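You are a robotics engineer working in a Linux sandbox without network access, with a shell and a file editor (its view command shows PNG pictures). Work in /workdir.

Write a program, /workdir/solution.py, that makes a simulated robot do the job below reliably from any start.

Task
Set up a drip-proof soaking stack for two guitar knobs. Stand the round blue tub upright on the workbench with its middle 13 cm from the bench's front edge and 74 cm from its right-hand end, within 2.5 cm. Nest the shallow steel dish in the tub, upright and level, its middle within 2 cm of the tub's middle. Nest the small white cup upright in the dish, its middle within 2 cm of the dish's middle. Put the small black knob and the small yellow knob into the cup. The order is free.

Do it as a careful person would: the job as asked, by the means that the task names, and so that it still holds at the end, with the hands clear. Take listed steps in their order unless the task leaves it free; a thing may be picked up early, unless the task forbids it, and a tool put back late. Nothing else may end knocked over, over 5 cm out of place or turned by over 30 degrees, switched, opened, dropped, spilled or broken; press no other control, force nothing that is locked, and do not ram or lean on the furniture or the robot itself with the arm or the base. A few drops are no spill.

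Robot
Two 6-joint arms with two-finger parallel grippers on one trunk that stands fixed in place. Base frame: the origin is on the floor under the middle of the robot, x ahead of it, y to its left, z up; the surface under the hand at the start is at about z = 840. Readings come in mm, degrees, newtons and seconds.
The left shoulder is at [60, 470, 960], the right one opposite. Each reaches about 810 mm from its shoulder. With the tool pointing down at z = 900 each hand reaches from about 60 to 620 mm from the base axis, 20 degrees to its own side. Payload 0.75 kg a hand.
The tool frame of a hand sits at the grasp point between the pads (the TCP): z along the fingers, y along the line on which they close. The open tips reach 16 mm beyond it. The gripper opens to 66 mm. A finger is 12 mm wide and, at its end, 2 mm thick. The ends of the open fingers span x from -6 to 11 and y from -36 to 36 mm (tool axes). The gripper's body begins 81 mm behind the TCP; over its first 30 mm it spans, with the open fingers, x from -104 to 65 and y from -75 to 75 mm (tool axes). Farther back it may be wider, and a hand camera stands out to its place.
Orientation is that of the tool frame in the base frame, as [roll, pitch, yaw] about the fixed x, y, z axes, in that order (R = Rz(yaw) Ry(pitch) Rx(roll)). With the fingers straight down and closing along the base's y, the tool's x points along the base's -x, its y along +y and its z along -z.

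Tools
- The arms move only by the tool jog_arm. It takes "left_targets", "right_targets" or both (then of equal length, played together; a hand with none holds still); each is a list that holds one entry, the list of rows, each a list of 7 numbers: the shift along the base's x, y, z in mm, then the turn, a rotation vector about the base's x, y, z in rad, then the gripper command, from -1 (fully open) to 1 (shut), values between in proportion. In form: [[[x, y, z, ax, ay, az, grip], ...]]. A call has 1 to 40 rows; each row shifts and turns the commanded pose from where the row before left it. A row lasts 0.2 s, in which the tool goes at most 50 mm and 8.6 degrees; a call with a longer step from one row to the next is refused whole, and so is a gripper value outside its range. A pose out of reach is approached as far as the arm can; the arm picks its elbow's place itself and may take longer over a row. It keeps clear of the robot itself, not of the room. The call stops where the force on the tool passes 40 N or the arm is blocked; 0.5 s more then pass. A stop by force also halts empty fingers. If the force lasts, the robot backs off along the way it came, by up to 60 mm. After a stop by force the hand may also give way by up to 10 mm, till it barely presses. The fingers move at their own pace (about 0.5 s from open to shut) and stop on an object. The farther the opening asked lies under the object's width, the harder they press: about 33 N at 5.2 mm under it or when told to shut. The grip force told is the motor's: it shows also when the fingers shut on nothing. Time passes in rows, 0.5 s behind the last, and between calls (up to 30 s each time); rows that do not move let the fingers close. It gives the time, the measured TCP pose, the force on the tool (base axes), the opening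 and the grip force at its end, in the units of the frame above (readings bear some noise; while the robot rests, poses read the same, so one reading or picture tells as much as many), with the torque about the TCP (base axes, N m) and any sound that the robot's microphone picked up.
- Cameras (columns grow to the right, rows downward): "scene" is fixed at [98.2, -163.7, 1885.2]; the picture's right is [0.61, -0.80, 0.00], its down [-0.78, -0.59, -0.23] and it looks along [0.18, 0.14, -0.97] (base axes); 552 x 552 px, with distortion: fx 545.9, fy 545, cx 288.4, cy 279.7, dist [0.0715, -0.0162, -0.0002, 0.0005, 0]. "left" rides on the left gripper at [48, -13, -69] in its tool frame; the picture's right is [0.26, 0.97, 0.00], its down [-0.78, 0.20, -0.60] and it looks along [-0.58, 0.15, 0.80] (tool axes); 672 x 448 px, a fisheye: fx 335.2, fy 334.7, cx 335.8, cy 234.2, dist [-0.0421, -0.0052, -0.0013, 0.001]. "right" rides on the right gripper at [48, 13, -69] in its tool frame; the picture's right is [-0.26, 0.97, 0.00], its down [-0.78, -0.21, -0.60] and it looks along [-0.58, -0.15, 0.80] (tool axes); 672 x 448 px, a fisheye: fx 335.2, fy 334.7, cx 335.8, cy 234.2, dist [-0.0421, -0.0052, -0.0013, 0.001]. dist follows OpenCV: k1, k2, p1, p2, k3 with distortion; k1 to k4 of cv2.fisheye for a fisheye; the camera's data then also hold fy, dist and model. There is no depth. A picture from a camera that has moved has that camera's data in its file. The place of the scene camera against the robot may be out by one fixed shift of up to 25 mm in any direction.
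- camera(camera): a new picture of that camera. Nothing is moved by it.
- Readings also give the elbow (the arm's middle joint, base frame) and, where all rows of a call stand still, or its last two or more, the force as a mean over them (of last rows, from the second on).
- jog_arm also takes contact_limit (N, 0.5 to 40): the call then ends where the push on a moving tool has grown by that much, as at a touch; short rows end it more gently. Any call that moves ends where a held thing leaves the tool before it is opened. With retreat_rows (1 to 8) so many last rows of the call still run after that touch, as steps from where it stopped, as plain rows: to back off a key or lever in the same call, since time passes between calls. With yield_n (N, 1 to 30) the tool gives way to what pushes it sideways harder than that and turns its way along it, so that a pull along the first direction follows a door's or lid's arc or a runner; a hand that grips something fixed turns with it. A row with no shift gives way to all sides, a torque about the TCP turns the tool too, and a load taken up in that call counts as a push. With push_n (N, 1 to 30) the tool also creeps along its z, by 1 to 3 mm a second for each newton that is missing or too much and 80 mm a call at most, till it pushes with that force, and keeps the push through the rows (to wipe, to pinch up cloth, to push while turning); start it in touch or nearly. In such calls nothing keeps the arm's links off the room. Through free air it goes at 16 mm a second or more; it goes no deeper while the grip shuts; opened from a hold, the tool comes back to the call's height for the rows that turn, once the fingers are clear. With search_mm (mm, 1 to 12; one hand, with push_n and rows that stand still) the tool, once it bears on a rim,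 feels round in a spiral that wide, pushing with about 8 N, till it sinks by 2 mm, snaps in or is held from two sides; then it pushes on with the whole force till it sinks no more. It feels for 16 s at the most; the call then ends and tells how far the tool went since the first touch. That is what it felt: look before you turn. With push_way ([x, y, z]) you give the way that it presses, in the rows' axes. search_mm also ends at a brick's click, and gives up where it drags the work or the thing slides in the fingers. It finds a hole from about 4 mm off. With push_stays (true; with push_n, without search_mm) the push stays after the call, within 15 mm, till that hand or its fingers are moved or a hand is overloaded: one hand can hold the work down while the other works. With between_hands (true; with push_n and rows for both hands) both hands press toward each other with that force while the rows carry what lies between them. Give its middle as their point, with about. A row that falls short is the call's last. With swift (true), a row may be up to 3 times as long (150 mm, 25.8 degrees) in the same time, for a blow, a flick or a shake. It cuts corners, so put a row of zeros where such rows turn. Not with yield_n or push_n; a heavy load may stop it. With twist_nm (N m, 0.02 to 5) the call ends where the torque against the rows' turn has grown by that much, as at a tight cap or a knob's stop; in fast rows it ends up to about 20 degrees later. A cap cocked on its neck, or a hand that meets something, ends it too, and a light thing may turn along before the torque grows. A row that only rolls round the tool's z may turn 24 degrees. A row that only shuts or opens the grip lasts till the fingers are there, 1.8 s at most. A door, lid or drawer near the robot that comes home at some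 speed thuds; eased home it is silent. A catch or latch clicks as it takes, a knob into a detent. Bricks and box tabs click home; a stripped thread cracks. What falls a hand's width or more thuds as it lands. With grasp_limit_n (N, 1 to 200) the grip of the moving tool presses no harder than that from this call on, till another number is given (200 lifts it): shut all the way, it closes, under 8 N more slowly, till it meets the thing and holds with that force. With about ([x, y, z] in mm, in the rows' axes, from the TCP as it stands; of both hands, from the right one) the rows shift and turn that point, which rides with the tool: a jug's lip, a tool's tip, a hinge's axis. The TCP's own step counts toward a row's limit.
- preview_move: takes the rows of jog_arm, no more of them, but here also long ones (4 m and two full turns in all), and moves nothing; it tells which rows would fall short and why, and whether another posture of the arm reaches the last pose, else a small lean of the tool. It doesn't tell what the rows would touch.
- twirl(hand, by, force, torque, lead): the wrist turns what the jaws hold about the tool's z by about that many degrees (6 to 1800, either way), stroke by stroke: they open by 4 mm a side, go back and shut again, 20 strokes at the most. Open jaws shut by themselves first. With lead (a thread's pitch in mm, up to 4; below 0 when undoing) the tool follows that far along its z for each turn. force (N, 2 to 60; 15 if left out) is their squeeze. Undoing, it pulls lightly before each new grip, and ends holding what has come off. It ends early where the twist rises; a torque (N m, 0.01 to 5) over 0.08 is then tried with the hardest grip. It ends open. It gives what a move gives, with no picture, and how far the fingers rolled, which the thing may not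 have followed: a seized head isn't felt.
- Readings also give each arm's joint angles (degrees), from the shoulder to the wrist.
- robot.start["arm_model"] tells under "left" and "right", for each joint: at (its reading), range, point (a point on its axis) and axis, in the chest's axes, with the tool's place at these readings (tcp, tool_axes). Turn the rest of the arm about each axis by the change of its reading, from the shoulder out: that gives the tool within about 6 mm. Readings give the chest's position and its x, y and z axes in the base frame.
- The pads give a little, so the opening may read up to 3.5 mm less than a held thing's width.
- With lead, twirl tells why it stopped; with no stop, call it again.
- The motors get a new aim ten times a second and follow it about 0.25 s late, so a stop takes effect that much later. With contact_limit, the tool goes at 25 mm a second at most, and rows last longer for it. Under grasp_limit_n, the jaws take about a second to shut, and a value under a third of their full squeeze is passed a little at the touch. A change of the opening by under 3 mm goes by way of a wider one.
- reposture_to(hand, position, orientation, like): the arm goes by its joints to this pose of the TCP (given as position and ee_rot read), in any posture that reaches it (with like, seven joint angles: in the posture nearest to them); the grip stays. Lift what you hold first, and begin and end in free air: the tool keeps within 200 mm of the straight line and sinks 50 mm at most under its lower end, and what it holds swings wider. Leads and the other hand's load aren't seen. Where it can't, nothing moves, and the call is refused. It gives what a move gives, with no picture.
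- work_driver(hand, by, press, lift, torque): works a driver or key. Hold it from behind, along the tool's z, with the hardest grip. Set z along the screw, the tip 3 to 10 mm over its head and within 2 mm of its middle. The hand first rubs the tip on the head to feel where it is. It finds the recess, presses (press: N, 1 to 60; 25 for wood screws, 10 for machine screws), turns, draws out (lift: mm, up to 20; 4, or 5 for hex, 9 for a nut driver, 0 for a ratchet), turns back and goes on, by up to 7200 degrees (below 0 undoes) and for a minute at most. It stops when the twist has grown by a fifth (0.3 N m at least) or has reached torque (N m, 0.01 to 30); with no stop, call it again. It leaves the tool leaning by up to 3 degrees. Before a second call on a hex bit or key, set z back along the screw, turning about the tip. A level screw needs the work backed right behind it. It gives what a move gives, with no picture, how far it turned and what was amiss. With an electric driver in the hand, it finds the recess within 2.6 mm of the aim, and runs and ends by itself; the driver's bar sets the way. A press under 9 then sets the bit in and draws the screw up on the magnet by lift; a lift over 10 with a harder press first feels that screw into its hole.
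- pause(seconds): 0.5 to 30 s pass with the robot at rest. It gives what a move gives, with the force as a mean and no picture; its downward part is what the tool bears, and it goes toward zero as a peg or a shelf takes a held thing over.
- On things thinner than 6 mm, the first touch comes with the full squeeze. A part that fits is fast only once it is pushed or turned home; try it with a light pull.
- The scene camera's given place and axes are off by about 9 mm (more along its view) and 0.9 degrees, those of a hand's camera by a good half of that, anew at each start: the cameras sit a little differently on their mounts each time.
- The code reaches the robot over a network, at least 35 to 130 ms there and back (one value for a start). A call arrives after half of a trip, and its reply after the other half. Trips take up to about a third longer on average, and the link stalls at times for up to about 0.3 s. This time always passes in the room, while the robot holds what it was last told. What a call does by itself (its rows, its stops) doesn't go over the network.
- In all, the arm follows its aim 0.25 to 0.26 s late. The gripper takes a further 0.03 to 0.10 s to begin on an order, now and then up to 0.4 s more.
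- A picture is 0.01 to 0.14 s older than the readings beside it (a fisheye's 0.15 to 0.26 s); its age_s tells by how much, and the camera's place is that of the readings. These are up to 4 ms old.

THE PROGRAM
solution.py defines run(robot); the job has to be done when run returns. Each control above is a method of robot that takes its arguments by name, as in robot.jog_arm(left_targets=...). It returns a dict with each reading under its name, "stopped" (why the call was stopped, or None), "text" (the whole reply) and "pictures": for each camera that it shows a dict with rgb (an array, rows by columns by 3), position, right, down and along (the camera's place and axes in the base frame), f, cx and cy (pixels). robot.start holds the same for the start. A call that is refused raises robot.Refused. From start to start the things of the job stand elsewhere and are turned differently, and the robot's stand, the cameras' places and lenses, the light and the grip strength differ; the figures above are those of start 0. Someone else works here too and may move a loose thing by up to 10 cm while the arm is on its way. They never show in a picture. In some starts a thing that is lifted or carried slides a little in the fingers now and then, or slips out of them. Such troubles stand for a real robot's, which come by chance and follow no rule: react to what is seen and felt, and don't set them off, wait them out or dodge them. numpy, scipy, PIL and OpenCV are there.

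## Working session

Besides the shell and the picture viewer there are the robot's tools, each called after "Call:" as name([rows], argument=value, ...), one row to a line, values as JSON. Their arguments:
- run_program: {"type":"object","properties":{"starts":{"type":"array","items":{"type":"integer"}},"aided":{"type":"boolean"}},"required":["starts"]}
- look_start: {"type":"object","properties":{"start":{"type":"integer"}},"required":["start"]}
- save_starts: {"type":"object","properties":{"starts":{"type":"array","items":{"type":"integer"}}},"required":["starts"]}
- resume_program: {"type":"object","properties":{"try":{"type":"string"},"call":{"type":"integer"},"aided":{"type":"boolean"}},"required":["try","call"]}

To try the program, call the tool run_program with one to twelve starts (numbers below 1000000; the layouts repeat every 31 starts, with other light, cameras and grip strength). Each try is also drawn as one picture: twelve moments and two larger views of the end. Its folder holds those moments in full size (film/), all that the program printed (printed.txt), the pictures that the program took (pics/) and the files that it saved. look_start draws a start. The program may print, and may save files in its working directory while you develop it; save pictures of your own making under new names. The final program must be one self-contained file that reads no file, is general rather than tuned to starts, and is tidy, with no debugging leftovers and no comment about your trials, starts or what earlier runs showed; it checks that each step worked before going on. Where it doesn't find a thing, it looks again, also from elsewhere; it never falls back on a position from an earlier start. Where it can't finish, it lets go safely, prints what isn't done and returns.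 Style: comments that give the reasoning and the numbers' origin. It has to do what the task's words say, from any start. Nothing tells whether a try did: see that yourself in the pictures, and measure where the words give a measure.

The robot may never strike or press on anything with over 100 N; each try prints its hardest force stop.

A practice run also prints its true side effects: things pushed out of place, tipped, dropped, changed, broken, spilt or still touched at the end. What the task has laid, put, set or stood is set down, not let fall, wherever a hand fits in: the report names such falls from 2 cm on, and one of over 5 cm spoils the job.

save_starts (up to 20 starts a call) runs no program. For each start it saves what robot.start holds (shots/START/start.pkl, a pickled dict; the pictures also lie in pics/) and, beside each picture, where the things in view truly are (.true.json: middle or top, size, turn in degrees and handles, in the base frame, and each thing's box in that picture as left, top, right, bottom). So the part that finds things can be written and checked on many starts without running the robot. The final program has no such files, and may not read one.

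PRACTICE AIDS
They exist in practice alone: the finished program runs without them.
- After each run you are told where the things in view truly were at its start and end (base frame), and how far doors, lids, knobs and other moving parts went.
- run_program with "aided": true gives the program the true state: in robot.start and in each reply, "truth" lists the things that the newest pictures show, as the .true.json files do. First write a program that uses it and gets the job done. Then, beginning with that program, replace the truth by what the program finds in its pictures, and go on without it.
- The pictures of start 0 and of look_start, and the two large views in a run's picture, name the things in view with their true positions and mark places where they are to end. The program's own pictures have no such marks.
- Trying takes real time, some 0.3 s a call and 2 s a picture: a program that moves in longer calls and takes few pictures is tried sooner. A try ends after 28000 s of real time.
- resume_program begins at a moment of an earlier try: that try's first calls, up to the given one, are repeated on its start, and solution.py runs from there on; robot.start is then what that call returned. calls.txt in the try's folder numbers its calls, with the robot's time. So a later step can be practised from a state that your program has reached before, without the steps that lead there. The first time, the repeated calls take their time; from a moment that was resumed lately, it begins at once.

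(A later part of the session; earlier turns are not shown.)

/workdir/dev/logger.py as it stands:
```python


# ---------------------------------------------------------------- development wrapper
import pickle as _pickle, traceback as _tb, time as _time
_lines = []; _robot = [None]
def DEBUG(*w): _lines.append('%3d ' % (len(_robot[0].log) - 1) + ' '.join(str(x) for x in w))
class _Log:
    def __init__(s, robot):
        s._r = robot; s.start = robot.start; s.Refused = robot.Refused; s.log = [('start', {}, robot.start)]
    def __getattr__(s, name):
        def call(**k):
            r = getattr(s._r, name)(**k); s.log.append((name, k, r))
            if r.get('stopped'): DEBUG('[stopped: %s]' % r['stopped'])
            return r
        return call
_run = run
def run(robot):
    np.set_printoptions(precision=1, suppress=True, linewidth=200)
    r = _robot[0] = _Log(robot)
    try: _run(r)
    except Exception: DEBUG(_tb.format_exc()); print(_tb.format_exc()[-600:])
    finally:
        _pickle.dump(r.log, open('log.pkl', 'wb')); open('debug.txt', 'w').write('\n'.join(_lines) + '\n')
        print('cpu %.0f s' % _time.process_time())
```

Call:
run_program(starts=[16,17,18,8], aided=true)

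```text
start 16: the program ran to its end; ended at 421 s after 164 calls; force stops 0; side effects: none; picture: runs/012_start16/film.png
truly, at the start (base frame, mm): plastic tub middle [274.0, 189.0, 875.0], turned -87.0 degrees; workbench front edge top [325.0, -20.0, 840.0], turned -90.0 degrees; steel parts dish middle [398.0, -212.0, 852.0], turned 159.0 degrees; floor tub top [274.0, 189.0, 844.0], turned -87.0 degrees; dosing cup middle [233.0, -175.0, 868.0], turned 143.0 degrees; parts dish top [398.0, -212.0, 844.0], turned 159.0 degrees; spare knob middle [293.0, -430.0, 846.0], turned -45.0 degrees; spare knob middle [403.0, -305.0, 846.0], turned 8.0 degrees; masking tape scrap middle [520.0, 455.0, 841.0]; cross screwdriver middle [520.0, 300.0, 852.0], turned -86.0 degrees; masking tape scrap middle [595.0, 445.0, 841.0]; spare fretboard middle [520.0, -260.0, 843.0], turned -88.0 degrees; wiring jig middle [640.0, 315.0, 860.0], turned -90.0 degrees; fret file middle [588.0, -430.0, 845.0], turned -86.0 degrees; pliers middle [522.0, -600.0, 848.0], turned -100.0 degrees; polish tin middle [540.0, 180.0, 850.0], turned -90.0 degrees
truly, at the end (base frame, mm): plastic tub middle [316.0, -24.0, 875.0], turned -100.0 degrees; workbench front edge top [325.0, -20.0, 840.0], turned -90.0 degrees; steel parts dish middle [319.0, -28.0, 856.0], turned 151.0 degrees; floor tub top [316.0, -24.0, 844.0], turned -100.0 degrees; dosing cup middle [320.0, -28.0, 876.0], turned 144.0 degrees; parts dish top [319.0, -28.0, 848.0], turned 151.0 degrees; spare knob middle [325.0, -25.0, 871.0], turned 1.0 degrees; masking tape scrap middle [520.0, 455.0, 841.0]; pliers middle [522.0, -600.0, 848.0], turned -100.0 degrees; cross screwdriver middle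 [520.0, 300.0, 852.0], turned -86.0 degrees; fret file middle [588.0, -430.0, 845.0], turned -86.0 degrees; masking tape scrap middle [595.0, 445.0, 841.0]; spare fretboard middle [520.0, -260.0, 843.0], turned -88.0 degrees; wiring jig middle [640.0, 315.0, 860.0], turned -90.0 degrees; rubber stamp middle [670.0, -370.0, 879.0], turned -90.0 degrees; ink pad middle [700.0, -490.0, 848.0], turned -90.0 degrees
truly, parts that move: ground wire turns from 0 (shut) to 12 (open) degrees: 3.9 at the start, 3.9 to 3.9 on the way, 3.9 at the end; cleaner start button slides from 0 (shut) to 2 (open) mm: -0 at the start, -0 to -0 on the way, -0 at the end; second tool cabinet drawer slides from 0 (shut) to 365 (open) mm: 0 at the start, 0 to 0 on the way, 0 at the end
cpu 72 s

start 17: the program ran to its end; ended at 399 s after 166 calls; force stops 0; side effects: none; picture: runs/012_start17/film.png
truly, at the start (base frame, mm): plastic tub middle [419.0, 235.0, 875.0], turned 170.0 degrees; workbench front edge top [375.0, -20.0, 840.0], turned -90.0 degrees; steel parts dish middle [434.0, -245.0, 852.0], turned 144.0 degrees; floor tub top [419.0, 235.0, 844.0], turned 170.0 degrees; dosing cup middle [315.0, -251.0, 868.0], turned -177.0 degrees; parts dish top [434.0, -245.0, 844.0], turned 144.0 degrees; spare knob middle [444.0, -340.0, 846.0], turned 180.0 degrees; spare knob middle [308.0, -348.0, 846.0], turned 145.0 degrees; spare fretboard middle [570.0, -260.0, 843.0], turned -88.0 degrees; masking tape scrap middle [570.0, 455.0, 841.0]; cross screwdriver middle [570.0, 300.0, 852.0], turned -86.0 degrees
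truly, at the end (base frame, mm): plastic tub middle [368.0, -25.0, 875.0], turned 144.0 degrees; workbench front edge top [375.0, -20.0, 840.0], turned -90.0 degrees; steel parts dish middle [365.0, -27.0, 856.0], turned 171.0 degrees; floor tub top [368.0, -25.0, 844.0], turned 144.0 degrees; dosing cup middle [365.0, -25.0, 876.0], turned -171.0 degrees; parts dish top [365.0, -27.0, 848.0], turned 171.0 degrees; spare knob middle [364.0, -24.0, 871.0], turned 175.0 degrees; masking tape scrap middle [570.0, 455.0, 841.0]; pliers middle [572.0, -600.0, 848.0], turned -100.0 degrees; cross screwdriver middle [570.0, 300.0, 852.0], turned -86.0 degrees; wire clipping middle [624.0, 370.0, 841.0], turned -70.0 degrees; fret file middle [638.0, -430.0, 845.0], turned -86.0 degrees; spare fretboard middle [570.0, -260.0, 843.0], turned -88.0 degrees; masking tape scrap middle [645.0, 445.0, 841.0]
truly, parts that move: second tool cabinet drawer slides from 0 (shut) to 365 (open) mm: 0 at the start, 0 to 0 on the way, 0 at the end; ground wire turns from 0 (shut) to 12 (open) degrees: 3.9 at the start, 3.9 to 3.9 on the way, 3.9 at the end
the cup has been moved
cpu 80 s

start 18: the program ran to its end; ended at 399 s after 158 calls; force stops 0; side effects: none; picture: runs/012_start18/film.png
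truly, at the start (base frame, mm): plastic tub middle [304.0, 149.0, 875.0], turned 2.0 degrees; workbench front edge top [325.0, -70.0, 840.0], turned -90.0 degrees; steel parts dish middle [404.0, -296.0, 852.0], turned -95.0 degrees; floor tub top [304.0, 149.0, 844.0], turned 2.0 degrees; dosing cup middle [230.0, -226.0, 868.0], turned -69.0 degrees; parts dish top [404.0, -296.0, 844.0], turned -95.0 degrees; spare knob middle [310.0, -410.0, 846.0], turned -46.0 degrees; spare knob middle [249.0, -475.0, 846.0], turned -61.0 degrees; masking tape scrap middle [520.0, 405.0, 841.0]; masking tape scrap middle [595.0, 395.0, 841.0]; wire clipping middle [574.0, 320.0, 841.0], turned -70.0 degrees; spare fretboard middle [520.0, -310.0, 843.0], turned -88.0 degrees; cross screwdriver middle [520.0, 250.0, 852.0], turned -86.0 degrees; wire clipping middle [569.0, 274.0, 841.0], turned -115.0 degrees; wiring jig middle [640.0, 265.0, 860.0], turned -90.0 degrees; wire clipping middle [574.0, 221.0, 841.0], turned 70.0 degrees
truly, at the end (base frame, mm): plastic tub middle [326.0, -78.0, 875.0], turned -5.0 degrees; workbench front edge top [325.0, -70.0, 840.0], turned -90.0 degrees; steel parts dish middle [323.0, -77.0, 856.0], turned -62.0 degrees; floor tub top [326.0, -78.0, 844.0], turned -5.0 degrees; dosing cup middle [325.0, -76.0, 876.0], turned -68.0 degrees; parts dish top [323.0, -77.0, 848.0], turned -62.0 degrees; spare knob middle [326.0, -75.0, 871.0], turned -4.0 degrees; masking tape scrap middle [520.0, 405.0, 841.0]; spare fretboard middle [520.0, -310.0, 843.0], turned -88.0 degrees; pliers middle [522.0, -650.0, 848.0], turned -100.0 degrees; fret file middle [588.0, -480.0, 845.0], turned -86.0 degrees; cross screwdriver middle [520.0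, 250.0, 852.0], turned -86.0 degrees; masking tape scrap middle [595.0, 395.0, 841.0]; wire clipping middle [574.0, 320.0, 841.0], turned -70.0 degrees; wire clipping middle [569.0, 274.0, 841.0], turned -115.0 degrees; rubber stamp middle [670.0, -420.0, 879.0], turned -90.0 degrees
cpu 74 s

start 8: the program ran to its end; ended at 407 s after 175 calls; force stops 0; side effects: none; picture: runs/012_start8/film.png
truly, at the start (base frame, mm): plastic tub middle [330.0, 331.0, 875.0], turned 83.0 degrees; workbench front edge top [375.0, 30.0, 840.0], turned -90.0 degrees; steel parts dish middle [416.0, -212.0, 852.0], turned 34.0 degrees; floor tub top [330.0, 331.0, 844.0], turned 83.0 degrees; dosing cup middle [297.0, -198.0, 868.0], turned 2.0 degrees; parts dish top [416.0, -212.0, 844.0], turned 34.0 degrees; spare knob middle [395.0, -320.0, 846.0], turned -97.0 degrees; spare knob middle [264.0, -317.0, 846.0], turned 86.0 degrees; spare fretboard middle [570.0, -210.0, 843.0], turned -88.0 degrees; fret file middle [638.0, -380.0, 845.0], turned -86.0 degrees; pliers middle [572.0, -550.0, 848.0], turned -100.0 degrees; rubber stamp middle [720.0, -320.0, 879.0], turned -90.0 degrees; job card middle [685.0, -190.0, 840.0]; felt polishing pad middle [610.0, 150.0, 863.0], turned -90.0 degrees; polish tin middle [590.0, 230.0, 850.0], turned -90.0 degrees; string winder middle [652.0, -29.0, 848.0], turned -65.0 degrees
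truly, at the end (base frame, mm): plastic tub middle [377.0, 28.0, 875.0], turned 80.0 degrees; workbench front edge top [375.0, 30.0, 840.0], turned -90.0 degrees; steel parts dish middle [377.0, 25.0, 856.0], turned 54.0 degrees; floor tub top [377.0, 28.0, 844.0], turned 80.0 degrees; dosing cup middle [377.0, 25.0, 876.0], turned -10.0 degrees; parts dish top [377.0, 25.0, 848.0], turned 54.0 degrees; spare knob middle [374.0, 30.0, 871.0], turned -86.0 degrees; masking tape scrap middle [570.0, 505.0, 841.0]; pliers middle [572.0, -550.0, 848.0], turned -100.0 degrees; cross screwdriver middle [570.0, 350.0, 852.0], turned -86.0 degrees; wire clipping middle [619.0, 374.0, 841.0], turned -115.0 degrees; masking tape scrap middle [645.0, 495.0, 841.0]; fret file middle [638.0, -380.0, 845.0], turned -86.0 degrees; wire clipping middle [624.0, 321.0, 841.0], turned 70.0 degrees; spare fretboard middle [570.0, -210.0, 843.0], turned -88.0 degrees; polish tin middle [590.0, 230.0, 850.0], turned -90.0 degrees
truly, parts that move: cleaner start button slides from 0 (shut) to 2 (open) mm: -0 at the start, -0 to -0 on the way, -0 at the end; top tool cabinet drawer slides from 0 (shut) to 365 (open) mm: 0 at the start, 0 to 0 on the way, 0 at the end; second tool cabinet drawer slides from 0 (shut) to 365 (open) mm: 0 at the start, 0 to 0 on the way, 0 at the end
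cpu 65 s
```

```bash
cd /workdir && cat dev/build.sh && sh dev/build.sh && wc -l solution.py src/*.py && cat src/a_arm.py
```

```text
cd /workdir; cat src/*.py dev/logger.py > solution.py; python3 -m pyflakes solution.py 2>/dev/null; python3 -c "import ast;ast.parse(open('/workdir/solution.py').read())"
  1422 solution.py
   241 src/a_arm.py
   175 src/b_view.py
   258 src/c_find.py
    54 src/d_map.py
    69 src/e_grip.py
   601 src/f_job.py
  2820 total
import cv2
import numpy as np
from scipy.optimize import least_squares
from scipy.spatial.transform import Rotation

# All lengths are mm in the base frame, all angles radians unless they say otherwise.
BENCH_Z = 840.0
UP = np.array([0.0, 0.0, 1.0])
TOOL_DOWN = np.diag([-1.0, 1.0, -1.0])
OPEN_GAP = 66.0

# Poses of a hand are those of the point midway between its fingertips: 16 mm beyond the
# TCP, and 3.2 mm along the tool's x, where the middle of the tips' ends lies.
TIP = np.array([3.2, 0.0, 16.0])


def DEBUG(*words):
    pass


def turn(vector):
    return cv2.Rodrigues(np.asarray(vector, float))[0]


def turn_between(start, end):
    return Rotation.from_matrix(end @ start.T).as_rotvec()


def unit(vector):
    return vector / np.linalg.norm(vector, axis=-1, keepdims=True)


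def heading(angle):
    return np.stack([np.cos(angle), np.sin(angle), np.zeros_like(angle)], -1)


def distance(a, b):
    """How far points lie apart as seen from above."""
    return np.linalg.norm(np.asarray(a)[..., :2] - np.asarray(b)[..., :2], axis=-1)


def circle(middle, radius, count=24):
    return middle + radius * heading(np.linspace(0, 2 * np.pi, count, endpoint=False))


def at_height(point, z):
    return np.array([point[0], point[1], z])


def hand_axes(yaw, lean=0.0, toward=None):
    """Fingers down, the camera looking along `yaw`, the tips leaning to heading `toward`."""
    toward = yaw if toward is None else toward
    return turn(lean * np.cross(heading(toward), UP)) @ turn(yaw * UP) @ TOOL_DOWN


class Stopped(Exception):
    """A step did not go as planned; the job looks again and decides anew."""


class Arm:
    """One arm: its kinematics with the errors found so far, and moves that land on target."""

    JOINTS = [0, 1, 3, 4, 5, 6]  # the third of the seven readings is no joint
    # How far each joint comes to rest behind its command, held by its friction; for each
    # 400 mm of the hand's lever the shoulder lags further, and it droops.
    LAG = np.radians([0.12, 0.42, 0.36, 0.1, 0.19, 0.12])
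    LEVER_LAG, LEVER_DROOP = np.radians([0.55, 1.5])
    # Expected sizes of the errors: joint zeros, sag of joints 2 to 5, the base's shift and
    # tilt, and the camera's shift and turn against the fingertips.
    SPREAD = np.array([0.03] * 6 + [0.01] * 4 + [6.0] * 3 + [0.01] * 2 + [0.4] * 3 + [0.007] * 3)
    # The wrist gets 606 mm from the shoulder at most. Near that stretch the joints' friction
    # reads as a force of over 30 N, which is close to stopping a move.
    WRIST_REACH = 580.0

    def __init__(self, robot, name):
        self.robot, self.name = robot, name
        start = robot.start
        model = start["arm_model"][name]
        chest = np.array(start["chest position"], float)
        self.axes = unit(np.array(model["axis"], float)[self.JOINTS])
        self.points = np.array(model["point"], float)[self.JOINTS] + chest
        self.zero = np.radians(model["at"])[self.JOINTS]
        self.limits = np.radians(model["range"])[self.JOINTS]
        self.tcp = np.array(model["tcp"], float) + chest
        self.tool = Rotation.from_matrix(np.array(model["tool_axes"]).T).as_matrix()
        self.shoulder = self.points[1]
        self.errors = np.zeros(len(self.SPREAD))
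        self.senses = np.zeros(6)  # the way each joint turned last
        self.grip = -1.0
        self.read(start)

    def read(self, reply):
        """Take the readings; the joints' come rounded, so they are refined by the TCP's."""
        joints = np.radians(reply[self.name + "_joint angles"])[self.JOINTS]
        axes, points, tcp, tool = self.chain(joints)
        read_tool = Rotation.from_euler("xyz", reply[self.name + "_ee_rot"], degrees=True)
        miss = np.r_[reply[self.name + "_position"] - tcp,
                     200 * turn_between(tool, read_tool.as_matrix()), np.zeros(6)]
        slopes = np.vstack([np.cross(axes, tcp - points).T, 200 * axes.T, 30 * np.eye(6)])
        self.joints = joints + np.linalg.lstsq(slopes, miss, rcond=None)[0]
        self.gap = reply[self.name + "_finger_gap"]

    def chain(self, joints):
        """Joint axes, points on them, the TCP and the tool's axes of the faultless arm."""
        rotation, shift, axes, points = np.eye(3), np.zeros(3), [], []
        for axis, point, angle in zip(self.axes, self.points, joints - self.zero):
            axes.append(rotation @ axis)
            points.append(rotation @ point + shift)
            step = turn(axes[-1] * angle)
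            rotation, shift = step @ rotation, step @ (shift - points[-1]) + points[-1]
        return np.array(axes), np.array(points), rotation @ self.tcp + shift, rotation @ self.tool

    def loads(self, joints):
        """The levers about joints 2 to 5 of the hand's weight, 110 mm behind the TCP, scaled."""
        axes, points, tcp, tool = self.chain(joints)
        levers = np.cross(tcp - 110 * tool[:, 2] - points, -UP)
        return (levers * axes).sum(1)[1:5] / [400, 400, 100, 100]

    def model(self, joints):
        """The hand's true pose, and how its shift and turn depend on the first 15 errors."""
        load, e = self.loads(joints), self.errors
        axes, points, tcp, tool = self.chain(joints + e[:6] + np.r_[0, e[6:10] * load, 0])
        arm = tcp + tool @ TIP - points[0]
        tilt = turn([e[13], e[14], 0])
        by_joint = np.vstack([np.cross(axes, arm + points[0] - points).T, axes.T])
        level = np.eye(3)[:2]
        slopes = np.hstack([by_joint, by_joint[:, 1:5] * load, np.eye(6, 3),
                            np.vstack([np.cross(level, arm).T, level.T])])
        return points[0] + tilt @ arm + e[10:13], tilt @ tool, slopes

    def pose(self):
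        return self.model(self.joints)[:2]

    def bearing(self, point):
        return np.arctan2(point[1] - self.shoulder[1], point[0] - self.shoulder[0])

    def stretch(self, position, axes):
        """How far from the shoulder the wrist would be, which lies 216 mm behind the tips."""
        return np.linalg.norm(position - 216 * axes[:, 2] - self.shoulder, axis=-1)

    def solve(self, position, axes, joints=None):
        """Joint readings at which the hand is truly at this pose, or None if out of reach."""
        if self.stretch(position, axes) > self.WRIST_REACH + 15:
            return None
        if joints is None:
            # Start elbow-up and fingers-down, with waist and wrist already turned to suit.
            waist = self.bearing(position)
            roll = (np.arctan2(-axes[1, 0], -axes[0, 0]) - waist + np.pi) % (2 * np.pi) - np.pi
            joints = np.array([waist * np.sign(self.axes[0, 2]), 0.0, 1.4, 0.0, 1.75,
                               roll * np.sign(self.axes[5, 2])])
        scale = np.array([1, 1, 1, 200, 200, 200])
        for _ in range(30):
            now, now_axes, slopes = self.model(joints)
            miss = np.r_[position - now, turn_between(now_axes, axes)] * scale
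            if np.linalg.norm(miss) < 0.05:
                inside = (joints > self.limits[:, 0] + 0.06) & (joints < self.limits[:, 1] - 0.06)
                return joints if inside.all() else None
            step = np.linalg.lstsq(slopes[:, :6] * scale[:, None], miss, rcond=1e-4)[0]
            joints = joints + step / max(1.0, np.abs(step).max() / 0.4)
        return None

    def reaches(self, position, axes):
        near = self.stretch(position, axes) < self.WRIST_REACH
        return near and self.solve(position, axes) is not None

    def jog(self, rows, **options):
        rows = [[float(value) for value in row] + [self.grip] for row in rows]
        try:
            reply = self.robot.jog_arm(**{self.name + "_targets": [rows]}, **options)
        except self.robot.Refused as refusal:
            raise Stopped("a move of the %s hand was refused: %s" % (self.name, refusal))
        self.read(reply)
        return reply

    def command(self, joints):
        """The TCP's pose to ask for, so that the joints come to rest at these readings."""
        lever = self.loads(joints)[0]
        ahead = self.senses * self.LAG
        ahead[1] += self.senses[1] * self.LEVER_LAG * abs(lever) - self.LEVER_DROOP * lever
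        return self.chain(joints + ahead)[2:]

    def follow(self, path):
        """Go through these joint readings, one a row."""
        rows, last = [], self.joints
        tcp, tool = self.command(last)
        for joints in path:
            self.senses = np.where(np.abs(joints - last) > 3e-4, np.sign(joints - last), self.senses)
            next_tcp, next_tool = self.command(joints)
            rows.append(np.r_[next_tcp - tcp, turn_between(tool, next_tool)])
            tcp, tool, last = next_tcp, next_tool, joints
        rows += [np.zeros(6)] * 2
        for first in range(0, len(rows), 40):
            reply = self.jog(rows[first:first + 40])
            if reply["stopped"] or "out of reach" in reply["text"]:
                self.senses = np.zeros(6)
                raise Stopped("the %s hand was stopped: %s"
                              % (self.name, reply["stopped"] or "out of reach"))

    def move(self, position, axes, speed, within=np.inf):
        """Go straight to a pose at `speed` mm/s, creep to `within` mm of it, tell what is left."""
        goal = self.solve(position, axes)
        if goal is None:
            raise Stopped("the %s hand does not reach %s" % (self.name, np.round(position)))
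        start, start_axes = self.pose()
        # The hand turns as it would with its joints moving evenly, which keeps the wrist
        # within its range; one radian of that counts as 330 mm of the way.
        swing = np.abs(goal - self.joints)[3:].max() + np.abs(goal - self.joints)[0]
        way = max(np.linalg.norm(position - start), 330 * min(
            swing, np.linalg.norm(turn_between(start_axes, axes)) * 3))
        count = int(np.ceil(way / (0.2 * speed) * 1.25)) + 1
        pace = np.minimum(np.minimum(np.arange(count), np.arange(count)[::-1]) + 1, 1 + count / 5)
        path = []
        for share in np.cumsum(pace) / pace.sum():
            even = self.joints + share * (goal - self.joints)
            joints = self.solve(start + share * (position - start), self.model(even)[1], even)
            path.append(even if joints is None else joints)
        self.follow(path)
        left, before = np.linalg.norm(self.pose()[0] - position), np.inf
        first = left  # DEBUG
        for _ in range(3):
            # Friction leaves up to 15 mm. More, or a wide miss that creeping does not
            # lessen, means contact, where going on would only press.
            if not within < left < 15 or left > max(5, 0.7 * before):
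                break
            # Joints that are nearly there stay as they are: turning back costs twice the lag.
            miss = goal - self.joints
            effect = np.linalg.norm(self.model(self.joints)[2][:3, :6], axis=0) * np.abs(miss)
            self.follow([self.joints + miss * (effect > within / 3)])
            left, before = np.linalg.norm(self.pose()[0] - position), left
        DEBUG('      move', self.name, round(way), within, self.pose()[0] - position, 'first', round(first, 1), 'W', round(float(self.stretch(position, axes))))
        return left

    def rest(self, **options):
        """Stand still till the fingers have got where they were sent."""
        self.jog([np.zeros(6)] * 3, **options)

    def set_gap(self, gap, **options):
        self.grip = float(np.clip(1 - 2 * gap / OPEN_GAP, -1, 1))
        self.rest(**options)
        if self.gap < gap - 1.5:
            self.rest()  # now and then the fingers begin late
```

```bash
cd /workdir && cat src/f_job.py
```

```text
class Job:
    """Looks at the bench, does the first thing that is still amiss, and looks again."""

    # The bench's edges are rounded: the wood is seen to end 3.5 mm inside them.
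    GOAL = np.array([130.0 - 3.5, 740.0 - 3.5, 0.0])
    # A vessel further than this from its place is set again, or 3 mm more once it is filled.
    # The task allows 20 or 25 mm, of which a measurement may use up 2 to 7.
    NEAR_ENOUGH = 11.0
    CLEAR_Z = 945.0  # empty fingertips pass 34 mm over the tub, the job's tallest thing
    # Fingertip places, yaws and leans (degrees) whose views together cover the strip of bench
    # within reach and its two edges, from enough directions to show the arm's errors.
    SWEEPS = {
        "right": [(370, -200, 1040, -40, -5), (330, -250, 1030, 90, 10), (330, -450, 1030, 90, 0),
                  (300, -330, 1050, 0, -15), (330, -660, 1060, -20, -15), (340, -600, 1040, -90, 5)],
        "left": [(340, 170, 1090, 60, 0), (300, 280, 1090, 0, -15), (310, 0, 1060, -85, 22),
                 (340, 400, 1080, -90, 0)],
    }

    def __init__(self, robot):
        self.robot = robot
        self.right, self.left = self.arms = [Arm(robot, "right"), Arm(robot, "left")]
        self.cameras = {arm: Camera(arm) for arm in self.arms}
        self.tub = Thing("tub", 98.9, 81.0, 71.0, 4.0)
        self.dish = Thing("dish", 52.4, 38.0, 23.0, 4.0)
        self.cup = Thing("cup", 25.6, 20.0, 55.0, 4.0)
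        self.knobs = [Thing(colour + " knob", 11.0, 12.0, 13.0) for colour in ("black", "yellow")]
        self.vessels = [self.tub, self.dish, self.cup]
        self.things = self.vessels + self.knobs
        self.corner = None  # of the bench: its front edge and its right-hand end
        self.spots = []  # all that were ever seen, since each helps to fit the arms
        self.in_cup = []  # the knobs, from the bottom up
        self.cup_moved = False  # since the knobs were last seen in it
        self.sweeps = {arm: 0 for arm in self.arms}
        self.hold = None

    # ---- Seeing

    def foot_z(self, thing, where):
        """The height that a thing stands at there: on the bench, or on the floors under it."""
        under = self.vessels[:min(self.things.index(thing), 2)]
        return BENCH_Z + sum(vessel.floor for vessel in under if self.within(where, vessel))

    @staticmethod
    def within(where, vessel):
        return bool(vessel.spot) and distance(vessel.spot.where, where) < vessel.foot

    def likely(self, thing, sighting):
        """Whether a sighting can be of this thing: on the bench, in reach, and not in the cup."""
        where = sighting.where
        depth = where[0] - self.corner.values[0]
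        if not -15 < depth < 370 or where[1] < self.corner.values[1]:
            return False
        if thing.is_knob and self.cup.spot:
            mouth = self.cup.spot.where + self.cup.height * UP
            if distance(sighting.view.cast(where, mouth[2]), mouth) < self.cup.rim:
                return False
        return thing is self.tub or distance(where, self.right.shoulder) < 700

    def find(self, view, thing, around=None):
        """The best sighting of a thing close round a place, or anywhere in the view, or None."""
        finder = find_knob if thing.is_knob else find_vessel
        if around is None:
            found = finder(view, thing, view.position, 1.1 * (view.position[2] - BENCH_Z), BENCH_Z)
        else:
            found = finder(view, thing, around, 20, self.foot_z(thing, around))
        best = max((sighting for sighting in found if self.likely(thing, sighting)),
                   key=lambda sighting: sighting.quality, default=None)
        if best and around is None and self.foot_z(thing, best.where) > BENCH_Z:
            return self.find(view, thing, best.where)
        return best

    def settle(self, thing, where):
        """Begin a new stay of a thing: its older sightings no longer say where it is."""
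        thing.spot = Spot(where)
        self.spots.append(thing.spot)

    def lose(self, thing, where):
        thing.spot, thing.lost_at, thing.last_hold = None, at_height(where, BENCH_Z), None

    def picture(self, arm):
        held = self.hold.outline(5) if self.hold and self.hold.arm is arm else None
        return View(self.cameras[arm], self.robot.camera(camera=arm.name)["pictures"][arm.name], held)

    def observe(self, arm, wanted=()):
        """Take a picture, bring the map up to date and tell which things it shows."""
        view = self.picture(arm)
        shown = []
        for thing in self.things:
            if self.hold and thing is self.hold.thing or thing in self.in_cup and thing not in wanted:
                continue
            sighting = thing.spot and self.find(view, thing, thing.spot.where)
            if not sighting and (thing in wanted or not thing.spot or view.shows(thing)):
                sighting = self.find(view, thing)
            if sighting:
                DEBUG('  see', thing.name, sighting.where, np.round(sighting.info, 2).tolist())
                gate = 3 + 4 * view.pixel_size(sighting.where)
                if not thing.spot or abs(thing.spot.z - sighting.where[2]) > 1 or (
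                        np.abs(sighting.misses(thing.spot.values)[0]).max() > gate):
                    DEBUG('  new spot', thing.name, 'was', thing.spot and thing.spot.where)
                    self.settle(thing, sighting.where)
                thing.spot.sightings.append(sighting)
                self.in_cup = [knob for knob in self.in_cup if knob is not thing]
                shown.append(thing)
            elif thing in wanted and thing.is_knob and self.cup in shown and (
                    knob_in_cup(view, thing, self.cup)):
                thing.spot = None
                self.in_cup += [thing] * (thing not in self.in_cup)
                shown.append(thing)
        adjust(self.arms, self.spots, 2)
        return shown

    def sweep(self, arm):
        """Go through the arm's viewing poses, halting at each; every round varies them."""
        variation = [(0, 0, 0, 0, 0), (0, 30, -20, 25, 0), (-20, -30, 0, -25, 5)][self.sweeps[arm] % 3]
        self.sweeps[arm] += 1
        for pose in np.array(self.SWEEPS[arm.name], float) + variation:
            tips, axes = pose[:3], hand_axes(*np.radians(pose[3:]))
            if arm.reaches(tips, axes):
                self.travel(arm, tips, axes)
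                yield

    def survey(self):
        """Find the bench's corner and the things, and learn both arms' errors from them."""
        views = []
        for arm in self.arms:
            camera = self.cameras[arm]
            own = [self.picture(arm) if self.sweeps[arm] else
                   View(camera, self.robot.start["pictures"][arm.name])]
            own += [self.picture(arm) for _ in self.sweep(arm)]
            camera.find_fingertips(own)
            for view in own:
                view.mask()
                view.update()
            camera.find_wood(own)
            views += own
        # Before the fit, the same thing may seem 40 mm apart in two views; after it, 8 mm.
        for gate in (40.0, 8.0):
            self.study(views, gate)
        DEBUG('survey', self.goal(), [(t.name[:3], t.spot and (t.spot.where[:2], ''.join(s.view.arm.name[0] for s in t.spot.sightings))) for t in self.things])

    def study(self, views, gate):
        edges = []
        for inward in np.eye(3)[:2]:
            found = [edge for edge in (find_edge(view, inward) for view in views) if edge]
            if not found:
                raise Stopped("an edge of the bench was not seen")
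            levels = np.array([edge.where @ inward for edge in found])
            close = np.abs(levels[:, None] - levels) < 2 * gate
            agree = close[(close @ [edge.quality for edge in found]).argmax()]
            edges.append((np.median(levels[agree]), [found[i] for i in np.flatnonzero(agree)]))
        self.corner = Spot([edges[0][0], edges[1][0], BENCH_Z], np.radians(1.0))
        self.corner.sightings = edges[0][1] + edges[1][1]
        self.spots = [self.corner]
        for thing in self.things:
            spots = []
            for sighting in filter(None, (self.find(view, thing) for view in views)):
                near = [spot for spot in spots if distance(spot.where, sighting.where) < gate]
                if not near:
                    near = [Spot(sighting.where)]
                    spots += near
                near[0].sightings.append(sighting)
            thing.spot = max(spots, default=None,
                             key=lambda spot: sum(sighting.quality for sighting in spot.sightings))
            self.spots += [thing.spot] if thing.spot else []
        adjust(self.arms, self.spots, 6)
        for view in views:
            view.update()

    def look(self, arm, top, radius, z, stances, wanted, near=None):
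        """Observe from tip height z, where a level circle shows best, most steeply and,
        given a place where the hand is to go next, without straying from that."""
        camera = self.cameras[arm]
        clear = camera.clear_pixels(arm.gap, self.hold.outline(5)) if self.hold else (
            camera.clear_pixels(OPEN_GAP))
        places = plane_grid(top, z, 240, 15).reshape(-1, 1, 3)
        options = []
        for axes in stances:
            seen = look_up(clear, camera.hand_pixels((circle(top, radius) - places) @ axes))
            eyes = places[:, 0] + axes @ camera.place
            merit = seen.mean(1) - 0.4 * (distance(eyes, top) / (eyes - top)[:, 2]) ** 2
            merit -= np.maximum(arm.stretch(places[:, 0], axes) - 530, 0) / 300
            if near is not None:
                merit -= distance(places[:, 0], near) / 400
            options += [(value, tips, axes) for value, tips in zip(merit, places[:, 0])]
        for _, tips, axes in sorted(options, key=lambda option: -option[0]):
            if arm.reaches(tips, axes):
                self.travel(arm, tips, axes)
                return self.observe(arm, wanted)
        return []

    def look_down(self, arm, top, radius, wanted, turned=0.0):
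        """Observe a circle from high enough to take it all in."""
        bearing = arm.bearing(top)
        if self.hold:
            stances = [self.hold.grip.pose(top, bearing + turned)[1]]
        else:
            stances = [hand_axes(bearing + turned, lean, bearing)
                       for lean in np.radians([-12, 0, 12, 24, 36])]
        z = max(top[2] + 35 + 1.2 * radius, self.clear_z())
        return self.look(arm, top, radius, z, stances, wanted)

    def look_round(self, arm, thing, where):
        """Look for a thing within 10 cm of a place, from three sides; tell if it was seen."""
        return any(thing in self.look_down(arm, where + thing.height * UP, 110, [thing], turned)
                   for turned in (0.0, 1.5, -1.5))

    def locate(self, thing):
        """Look for a thing round where it was last, in the cup, and then all over the bench."""
        DEBUG('locate', thing.name, thing.lost_at)
        if thing.lost_at is not None:
            arm = self.left if thing.lost_at[1] > 60 else self.right
            if self.look_round(arm, thing, thing.lost_at):
                return
        if thing.is_knob and self.cup.spot and thing in self.look_into_cup([thing]):
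            return
        for arm in self.arms[::-1] if thing is self.tub else self.arms:
            for _ in self.sweep(arm):
                if thing in self.observe(arm, [thing]):
                    return
        thing.tries -= 4
        raise Stopped("the %s was not found" % thing.name)

    def look_into_cup(self, knobs):
        cup, where = self.cup, self.cup.spot.where
        shown = self.look_down(self.right, where + cup.height * UP, cup.rim + 8, [cup] + knobs)
        if cup not in shown:
            self.lose(cup, where)
            raise Stopped("the cup is not where it was")
        return shown

    def goal(self):
        return self.corner.where + turn(self.corner.values[2] * UP) @ self.GOAL

    # ---- Moving

    def clear_z(self):
        """The height at which the tips, and what they hold, pass over everything of the job."""
        if not self.hold:
            return self.CLEAR_Z
        lowest = (self.hold.outline(0) @ self.hold.grip.axes.T)[:, 2].min()
        return BENCH_Z + self.tub.height + 20 - lowest

    def go(self, arm, tips, axes, speed, within=np.inf):
        left = arm.move(tips, axes, speed, within)
        if self.hold and not self.hold.firm():
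            raise Stopped("the %s slipped out of the fingers" % self.hold.thing.name)
        return left

    def rise(self, arm, z):
        """Draw the hand up to a height: straight up, or a little back where reach demands."""
        tips, axes = arm.pose()
        if tips[2] < z - 6:
            for back in (0.0, 0.3, 0.6):
                above = at_height(tips, z) - back * (z - tips[2]) * heading(arm.bearing(tips))
                if arm.reaches(above, axes):
                    break
            self.go(arm, above, axes, 100)

    def travel(self, arm, tips, axes):
        """Bring a hand to a pose over the things, with the other hand out of its way."""
        self.make_way(arm, tips)
        z = self.clear_z()
        self.rise(arm, z)
        speed = 120 if self.hold else 180
        if tips[2] < z - 6:
            self.go(arm, at_height(tips, z), axes, speed)
            speed = 80
        self.go(arm, tips, axes, speed)

    def make_way(self, arm, tips):
        other = self.left if arm is self.right else self.right
        if distance(other.pose()[0], tips) < 380 and abs(other.pose()[0][1]) < 380:
            self.park(other)

    def park(self, arm):
        self.rise(arm, self.CLEAR_Z + 20)
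        self.go(arm, arm.shoulder + [260, 0, 110], hand_axes(0.0), 180)

    def room(self, points, ignore=()):
        """How far these points stay from the walls of the things on the map."""
        least = np.inf
        for thing in self.things:
            if thing.spot and thing not in ignore:
                foot = thing.spot.where
                section = np.c_[distance(points, foot) - thing.foot, points[:, 2] - foot[2]]
                wall = np.array([thing.rim - thing.foot, thing.height])
                share = np.clip(section @ wall / (wall @ wall), 0, 1)
                least = min(least, np.linalg.norm(section - share[:, None] * wall, axis=1).min())
        return least

    def best_turn(self, arm, grip, foot, gap, ignore):
        """The merit and the angle of the best turn of a grip at a place, or None."""
        options = []
        for turned in np.radians(np.arange(-160, 161, 20)):
            angle = arm.bearing(foot) + turned
            tips, axes = grip.pose(foot, angle)
            above = at_height(tips, max(tips[2] + 20, self.CLEAR_Z + 15))
            if arm.reaches(tips, axes) and arm.reaches(above, axes):
                room = self.room(tips + hand_points(gap) @ axes.T, ignore)
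                cramped = max(170 - distance(tips - 216 * axes[:, 2], arm.shoulder), 0)
                stretched = max(arm.stretch(above, axes) - 520, 0)
                twisted = max(abs(arm.solve(tips, axes)[5]) - 2.2, 0)
                strain = 1.5 * abs(turned) + (cramped + stretched) / 10 + 10 * twisted
                options.append((min(room, 15) - strain, angle))
        return max(options, default=None)

    def plan(self, thing, target):
        """The arm, the grip and its turn for picking a thing up, given where it is to go."""
        if thing.last_hold and distance(thing.spot.where, target) < 30:
            # A pinch swings a vessel round till its wall lies flat between the pads. Taken
            # again just as it was left, it stays where it is seen.
            return thing.last_hold
        plans = []
        for arm in self.arms:
            for rank, grip in enumerate(grips(thing)):
                here = self.best_turn(arm, grip, thing.spot.where, grip.open_gap, [thing])
                there = here and self.best_turn(arm, grip, target, grip.free_gap, [thing, self.cup])
                if there:
                    plans.append((here[0] + there[0] / 2 - rank, arm, grip, here[1]))
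        if not plans:
            raise Stopped("no hand can bring the %s to its place" % thing.name)
        DEBUG('plan', thing.name, [(round(float(p[0]), 1), p[1].name, round(np.degrees(p[3]))) for p in plans])
        return max(plans, key=lambda plan: plan[0])[1:]

    # ---- Handling

    def pick(self, thing, target):
        """Take hold of a thing and lift it a little, after a last look from just above it."""
        arm, grip, angle = self.plan(thing, target)
        planned = thing.spot.where
        tips, axes = grip.pose(planned, angle)
        top = planned + thing.height * UP
        z = top[2] + 35 + 0.3 * thing.rim
        if self.room(at_height(tips, z) + hand_points(OPEN_GAP + 60) @ axes.T) < 25:
            z = max(z, self.CLEAR_Z)
        if thing not in self.look(arm, top, thing.rim + 8, z, [axes], [thing], tips):
            self.lose(thing, planned)
            raise Stopped("the %s is not where it was" % thing.name)
        if not thing.spot or distance(thing.spot.where, planned) > 8:
            raise Stopped("the %s has been moved" % thing.name)
        self.grasp(thing, thing.spot.where, arm, grip, angle)

    def grasp(self, thing, foot, arm, grip, angle):
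        """From above a thing: go down along the fingers, close them and lift it a little."""
        tips, axes = grip.pose(foot, angle)
        if grip.open_gap < OPEN_GAP:
            arm.set_gap(grip.open_gap)
        over = foot[2] + thing.height + 12 - tips[2]
        self.go(arm, tips + axes[:, 2] * over / axes[2, 2], axes, 80, 2.5)
        left = self.go(arm, tips, axes, 40, 1.5)
        DEBUG('pick', thing.name, 'miss', arm.pose()[0] - tips)
        self.lose(thing, foot)
        if left > 6:
            raise Stopped("the fingers met something on the way to the %s" % thing.name)
        arm.set_gap(0, grasp_limit_n=grip.force)
        self.hold = Hold(arm, thing, grip, foot, angle)
        self.cup_moved |= thing is self.cup
        DEBUG('gap', arm.gap)
        if self.tub.spot and not self.within(foot, self.tub):
            # The tub's wall overhangs what stands close beside it.
            away = at_height(foot - self.tub.spot.where, 0)
            tips += unit(away) * max(self.tub.rim + thing.rim + 4 - np.linalg.norm(away), 0)
        self.go(arm, tips + 20 * UP, axes, 40)

    def put(self, foot, angle=None):
        """Lower the held thing till its foot is at this place, let go and draw the hand back."""
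        arm, thing, grip = self.hold.arm, self.hold.thing, self.hold.grip
        if angle is None:
            angle = self.put_angle(foot)
        tips, axes = grip.pose(foot, angle)
        self.make_way(arm, tips)
        if thing is self.tub:
            self.rise(arm, tips[2] + 35)
            self.go(arm, tips + 35 * UP, axes, 80, 2.5)
        else:
            self.travel(arm, at_height(tips, self.clear_z()), axes)
            self.go(arm, tips + (35 if grip.sag else 24) * UP, axes, 60, 2.0)
        left = self.go(arm, tips, axes, 30, 1.5 if thing.is_knob else 2.5)
        DEBUG('put', thing.name, 'miss', arm.pose()[0] - tips)
        if left > 15:
            raise Stopped("something lies under the %s" % thing.name)
        arm.set_gap(max(grip.free_gap, arm.gap + 4))
        self.hold = None
        if thing.is_knob:
            self.lose(thing, foot)
            if foot[2] > BENCH_Z + 20:
                arm.set_gap(12)  # the light cup would ride up on fingers that touch its wall
        else:
            self.settle(thing, foot)
            thing.last_hold = arm, grip, angle
        self.go(arm, tips - 30 * axes[:, 2], axes, 50)
        self.rise(arm, self.CLEAR_Z)
        arm.grip = -1.0

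    def put_angle(self, foot):
        hold = self.hold
        if distance(foot, hold.origin) < 30:
            return hold.angle
        best = self.best_turn(hold.arm, hold.grip, foot, hold.grip.free_gap, [self.cup])
        if not best:
            raise Stopped("the %s hand does not reach the %s's place" % (hold.arm.name, hold.thing.name))
        return best[1]

    def nest(self, thing, holder):
        """Put a thing into the middle of another, looking at that once more on arrival."""
        def foot():
            # The tapered fingers fill the cup's mouth 9 mm down, so they stop at 6 mm and
            # a knob drops the rest of the way, 4 cm at most.
            lift = holder.height - 6 - KNOB_GRIP_HEIGHT if thing.is_knob else holder.floor
            return holder.spot.where + lift * UP

        self.pick(thing, foot())
        arm = self.hold.arm
        planned = holder.spot.where
        tips, axes = self.hold.grip.pose(foot(), self.put_angle(foot()))
        shown = self.look(arm, planned + holder.height * UP, holder.rim + 3, self.clear_z() + 15,
                          [axes], [holder], tips)
        if holder not in shown and not self.look_round(arm, holder, planned):
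            self.lose(holder, planned)
            raise Stopped("the %s is not where it was" % holder.name)
        self.put(foot())
        self.settle(holder, holder.spot.where)
        if thing.is_knob:
            self.look_into_cup([thing])
        else:
            self.check(thing)

    def stand(self, thing, where):
        """Set a thing on the bench."""
        self.pick(thing, where)
        self.put(where)
        self.check(thing)

    def stand_tub(self):
        """Set the tub in its place; take it back if the dish or the cup has got under it."""
        tub, origin, goal = self.tub, self.tub.spot.where, self.goal()
        outside = [vessel for vessel in (self.dish, self.cup)
                   if vessel.spot and not self.within(vessel.spot.where, tub)]
        self.pick(tub, goal)
        self.put(goal)
        arm, grip, angle = tub.last_hold
        shown = self.check(tub)
        if distance(origin, goal) < 30:
            return
        for other in outside:
            where = other.spot.where if other.spot else other.lost_at
            if other not in shown and not self.look_round(self.right, other, where):
                self.lose(other, where)
            where = other.spot.where if other.spot else other.lost_at
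            least = tub.radius(other.height) + other.rim - 3 if other.spot else tub.rim + 100
            if distance(where, tub.spot.where if tub.spot else goal) < least:
                # A tilted tub is hard to measure, but its wall is still where it was let go.
                tips, axes = grip.pose(goal, angle)
                self.travel(arm, at_height(tips, self.CLEAR_Z), axes)
                self.grasp(tub, goal, arm, grip, angle)
                self.put(origin)
                self.lose(other, where)
                raise Stopped("the %s was in the tub's way" % other.name)

    def check(self, thing):
        """See where a vessel stands that was just set down, and those nested with it;
        tell what else was seen."""
        where, shown = thing.spot.where, []
        unseen = [vessel for vessel in self.vessels
                  if vessel.spot and distance(vessel.spot.where, where) < self.tub.foot]
        for turned in (0.0, 1.2):
            shown += self.look_down(self.right, where + thing.height * UP, 105, unseen, turned)
            unseen = [vessel for vessel in unseen if vessel not in shown]
            if not unseen:
                break
        for vessel in unseen:
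            self.lose(vessel, where)
        return shown

    def check_knobs(self):
        """See that the knobs are still in the cup; the upper one hides the other but keeps it in."""
        knobs = list(self.in_cup)
        shown = self.look_into_cup(knobs)
        self.cup_moved = False
        if knobs[-1] not in shown:
            self.in_cup = [knob for knob in self.in_cup if knob in shown]
            for knob in knobs:
                knob.lost_at = at_height(self.cup.spot.where, BENCH_Z)

    def free_place(self, thing):
        """The nearest place on the bench with room for a thing, clear of the tub's goal."""
        goal = self.goal()
        places = plane_grid(goal + [0, -250, 0], BENCH_Z, 200, 10).reshape(-1, 3)
        # The work strip ends 290 mm behind the front edge, where the tools begin to lie.
        depth = places[:, 0] - self.corner.values[0]
        room = np.min([distance(places, goal) - self.tub.rim, depth, 290 - depth], 0)
        for other in self.things:
            if other.spot and other is not thing:
                room = np.minimum(room, distance(places, other.spot.where) - other.rim)
        merit = np.minimum(room - thing.rim, 35) - distance(places, thing.spot.where) / 20
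        return places[merit.argmax()]

    def recover(self):
        """After a step that failed: set down what is held, and bring both hands clear."""
        hold = self.hold
        if hold:
            hold.arm.rest()
            if hold.firm() and hold.put_backs < 2:
                hold.put_backs += 1
                self.put(hold.origin, hold.angle)
            else:
                # Either the fingers are empty, or the thing bears on something and goes no lower.
                tips, axes = hold.arm.pose()
                self.lose(hold.thing, tips + axes @ hold.outline(0).mean(0))
                self.hold = None
                hold.arm.set_gap(hold.grip.free_gap)
        for arm in self.arms:
            if arm.pose()[0][2] < self.CLEAR_Z - 6:
                self.rise(arm, self.CLEAR_Z)
            arm.grip = -1.0

    # ---- Deciding

    def amiss(self):
        """What is not yet as the task wants it, in the order in which it is put right.
        The knobs go into the cup while that is still easy to get at."""
        faults = [knob for knob in self.knobs if knob not in self.in_cup]
        place = self.corner and self.goal()
        for vessel, inner in zip(self.vessels, (self.dish, self.cup, None)):
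            filled = inner and inner.spot and self.within(inner.spot.where, vessel)
            if not vessel.spot or place is None or (
                    distance(vessel.spot.where, place) > self.NEAR_ENOUGH + 3 * bool(filled)):
                faults.append(vessel)
            place = vessel.spot and vessel.spot.where
        return sorted(faults, key=lambda thing: thing is not self.tub)

    def holder(self, thing):
        return {self.tub: None, self.dish: self.tub, self.cup: self.dish}.get(thing, self.cup)

    def mend(self, thing):
        """Bring a thing to its place, or first set aside what stands in its way."""
        thing.tries -= 1
        if thing is self.tub:
            start, goal = thing.spot.where, self.goal()
            way = start + np.linspace(0, 1, 30)[:, None] * (goal - start)
            for other in self.cup, self.dish:
                if other.spot and not self.within(other.spot.where, thing) and (
                        distance(way, other.spot.where).min() < thing.rim + other.rim + 5):
                    return self.stand(other, self.free_place(other))
            return self.stand_tub()
        if thing is self.dish and self.cup.spot and any(
                self.within(self.cup.spot.where, vessel) for vessel in (self.tub, self.dish)):
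            return self.stand(self.cup, self.free_place(self.cup))
        return self.nest(thing, self.holder(thing))

    def step(self):
        """Do the next thing, and tell whether there was one."""
        missing = [thing for thing in self.things
                   if not thing.spot and thing not in self.in_cup and thing.tries > 0]
        ready = [thing for thing in self.amiss() if thing.spot and thing.tries > 0
                 and (thing is self.tub or self.holder(thing).spot)]
        if not self.corner:
            if self.sweeps[self.right] > 2:
                return False
            self.survey()
        elif missing:
            self.locate(missing[0])
        elif self.cup_moved and self.cup.spot and self.in_cup:
            self.check_knobs()
        elif ready:
            DEBUG('step', ready[0].name)
            self.mend(ready[0])
        else:
            return False
        return True

    def leave(self):
        self.recover()
        for arm in self.arms:
            self.park(arm)

    def work(self):
        # Seven steps do when nothing goes wrong.
        for _ in range(30):
            try:
                self.recover()
                if not self.step():
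                    break
            except Stopped as reason:
                print(reason)
                DEBUG('STOPPED', reason)
        for _ in range(4):
            try:
                self.leave()
                break
            except Stopped as reason:
                print(reason)
        DEBUG('end', self.goal(), [(t.name, t.spot and t.spot.where) for t in self.things])
        for thing in self.amiss():
            print("not done: the %s was not seen in its place" % thing.name)


def run(robot):
    Job(robot).work()
```

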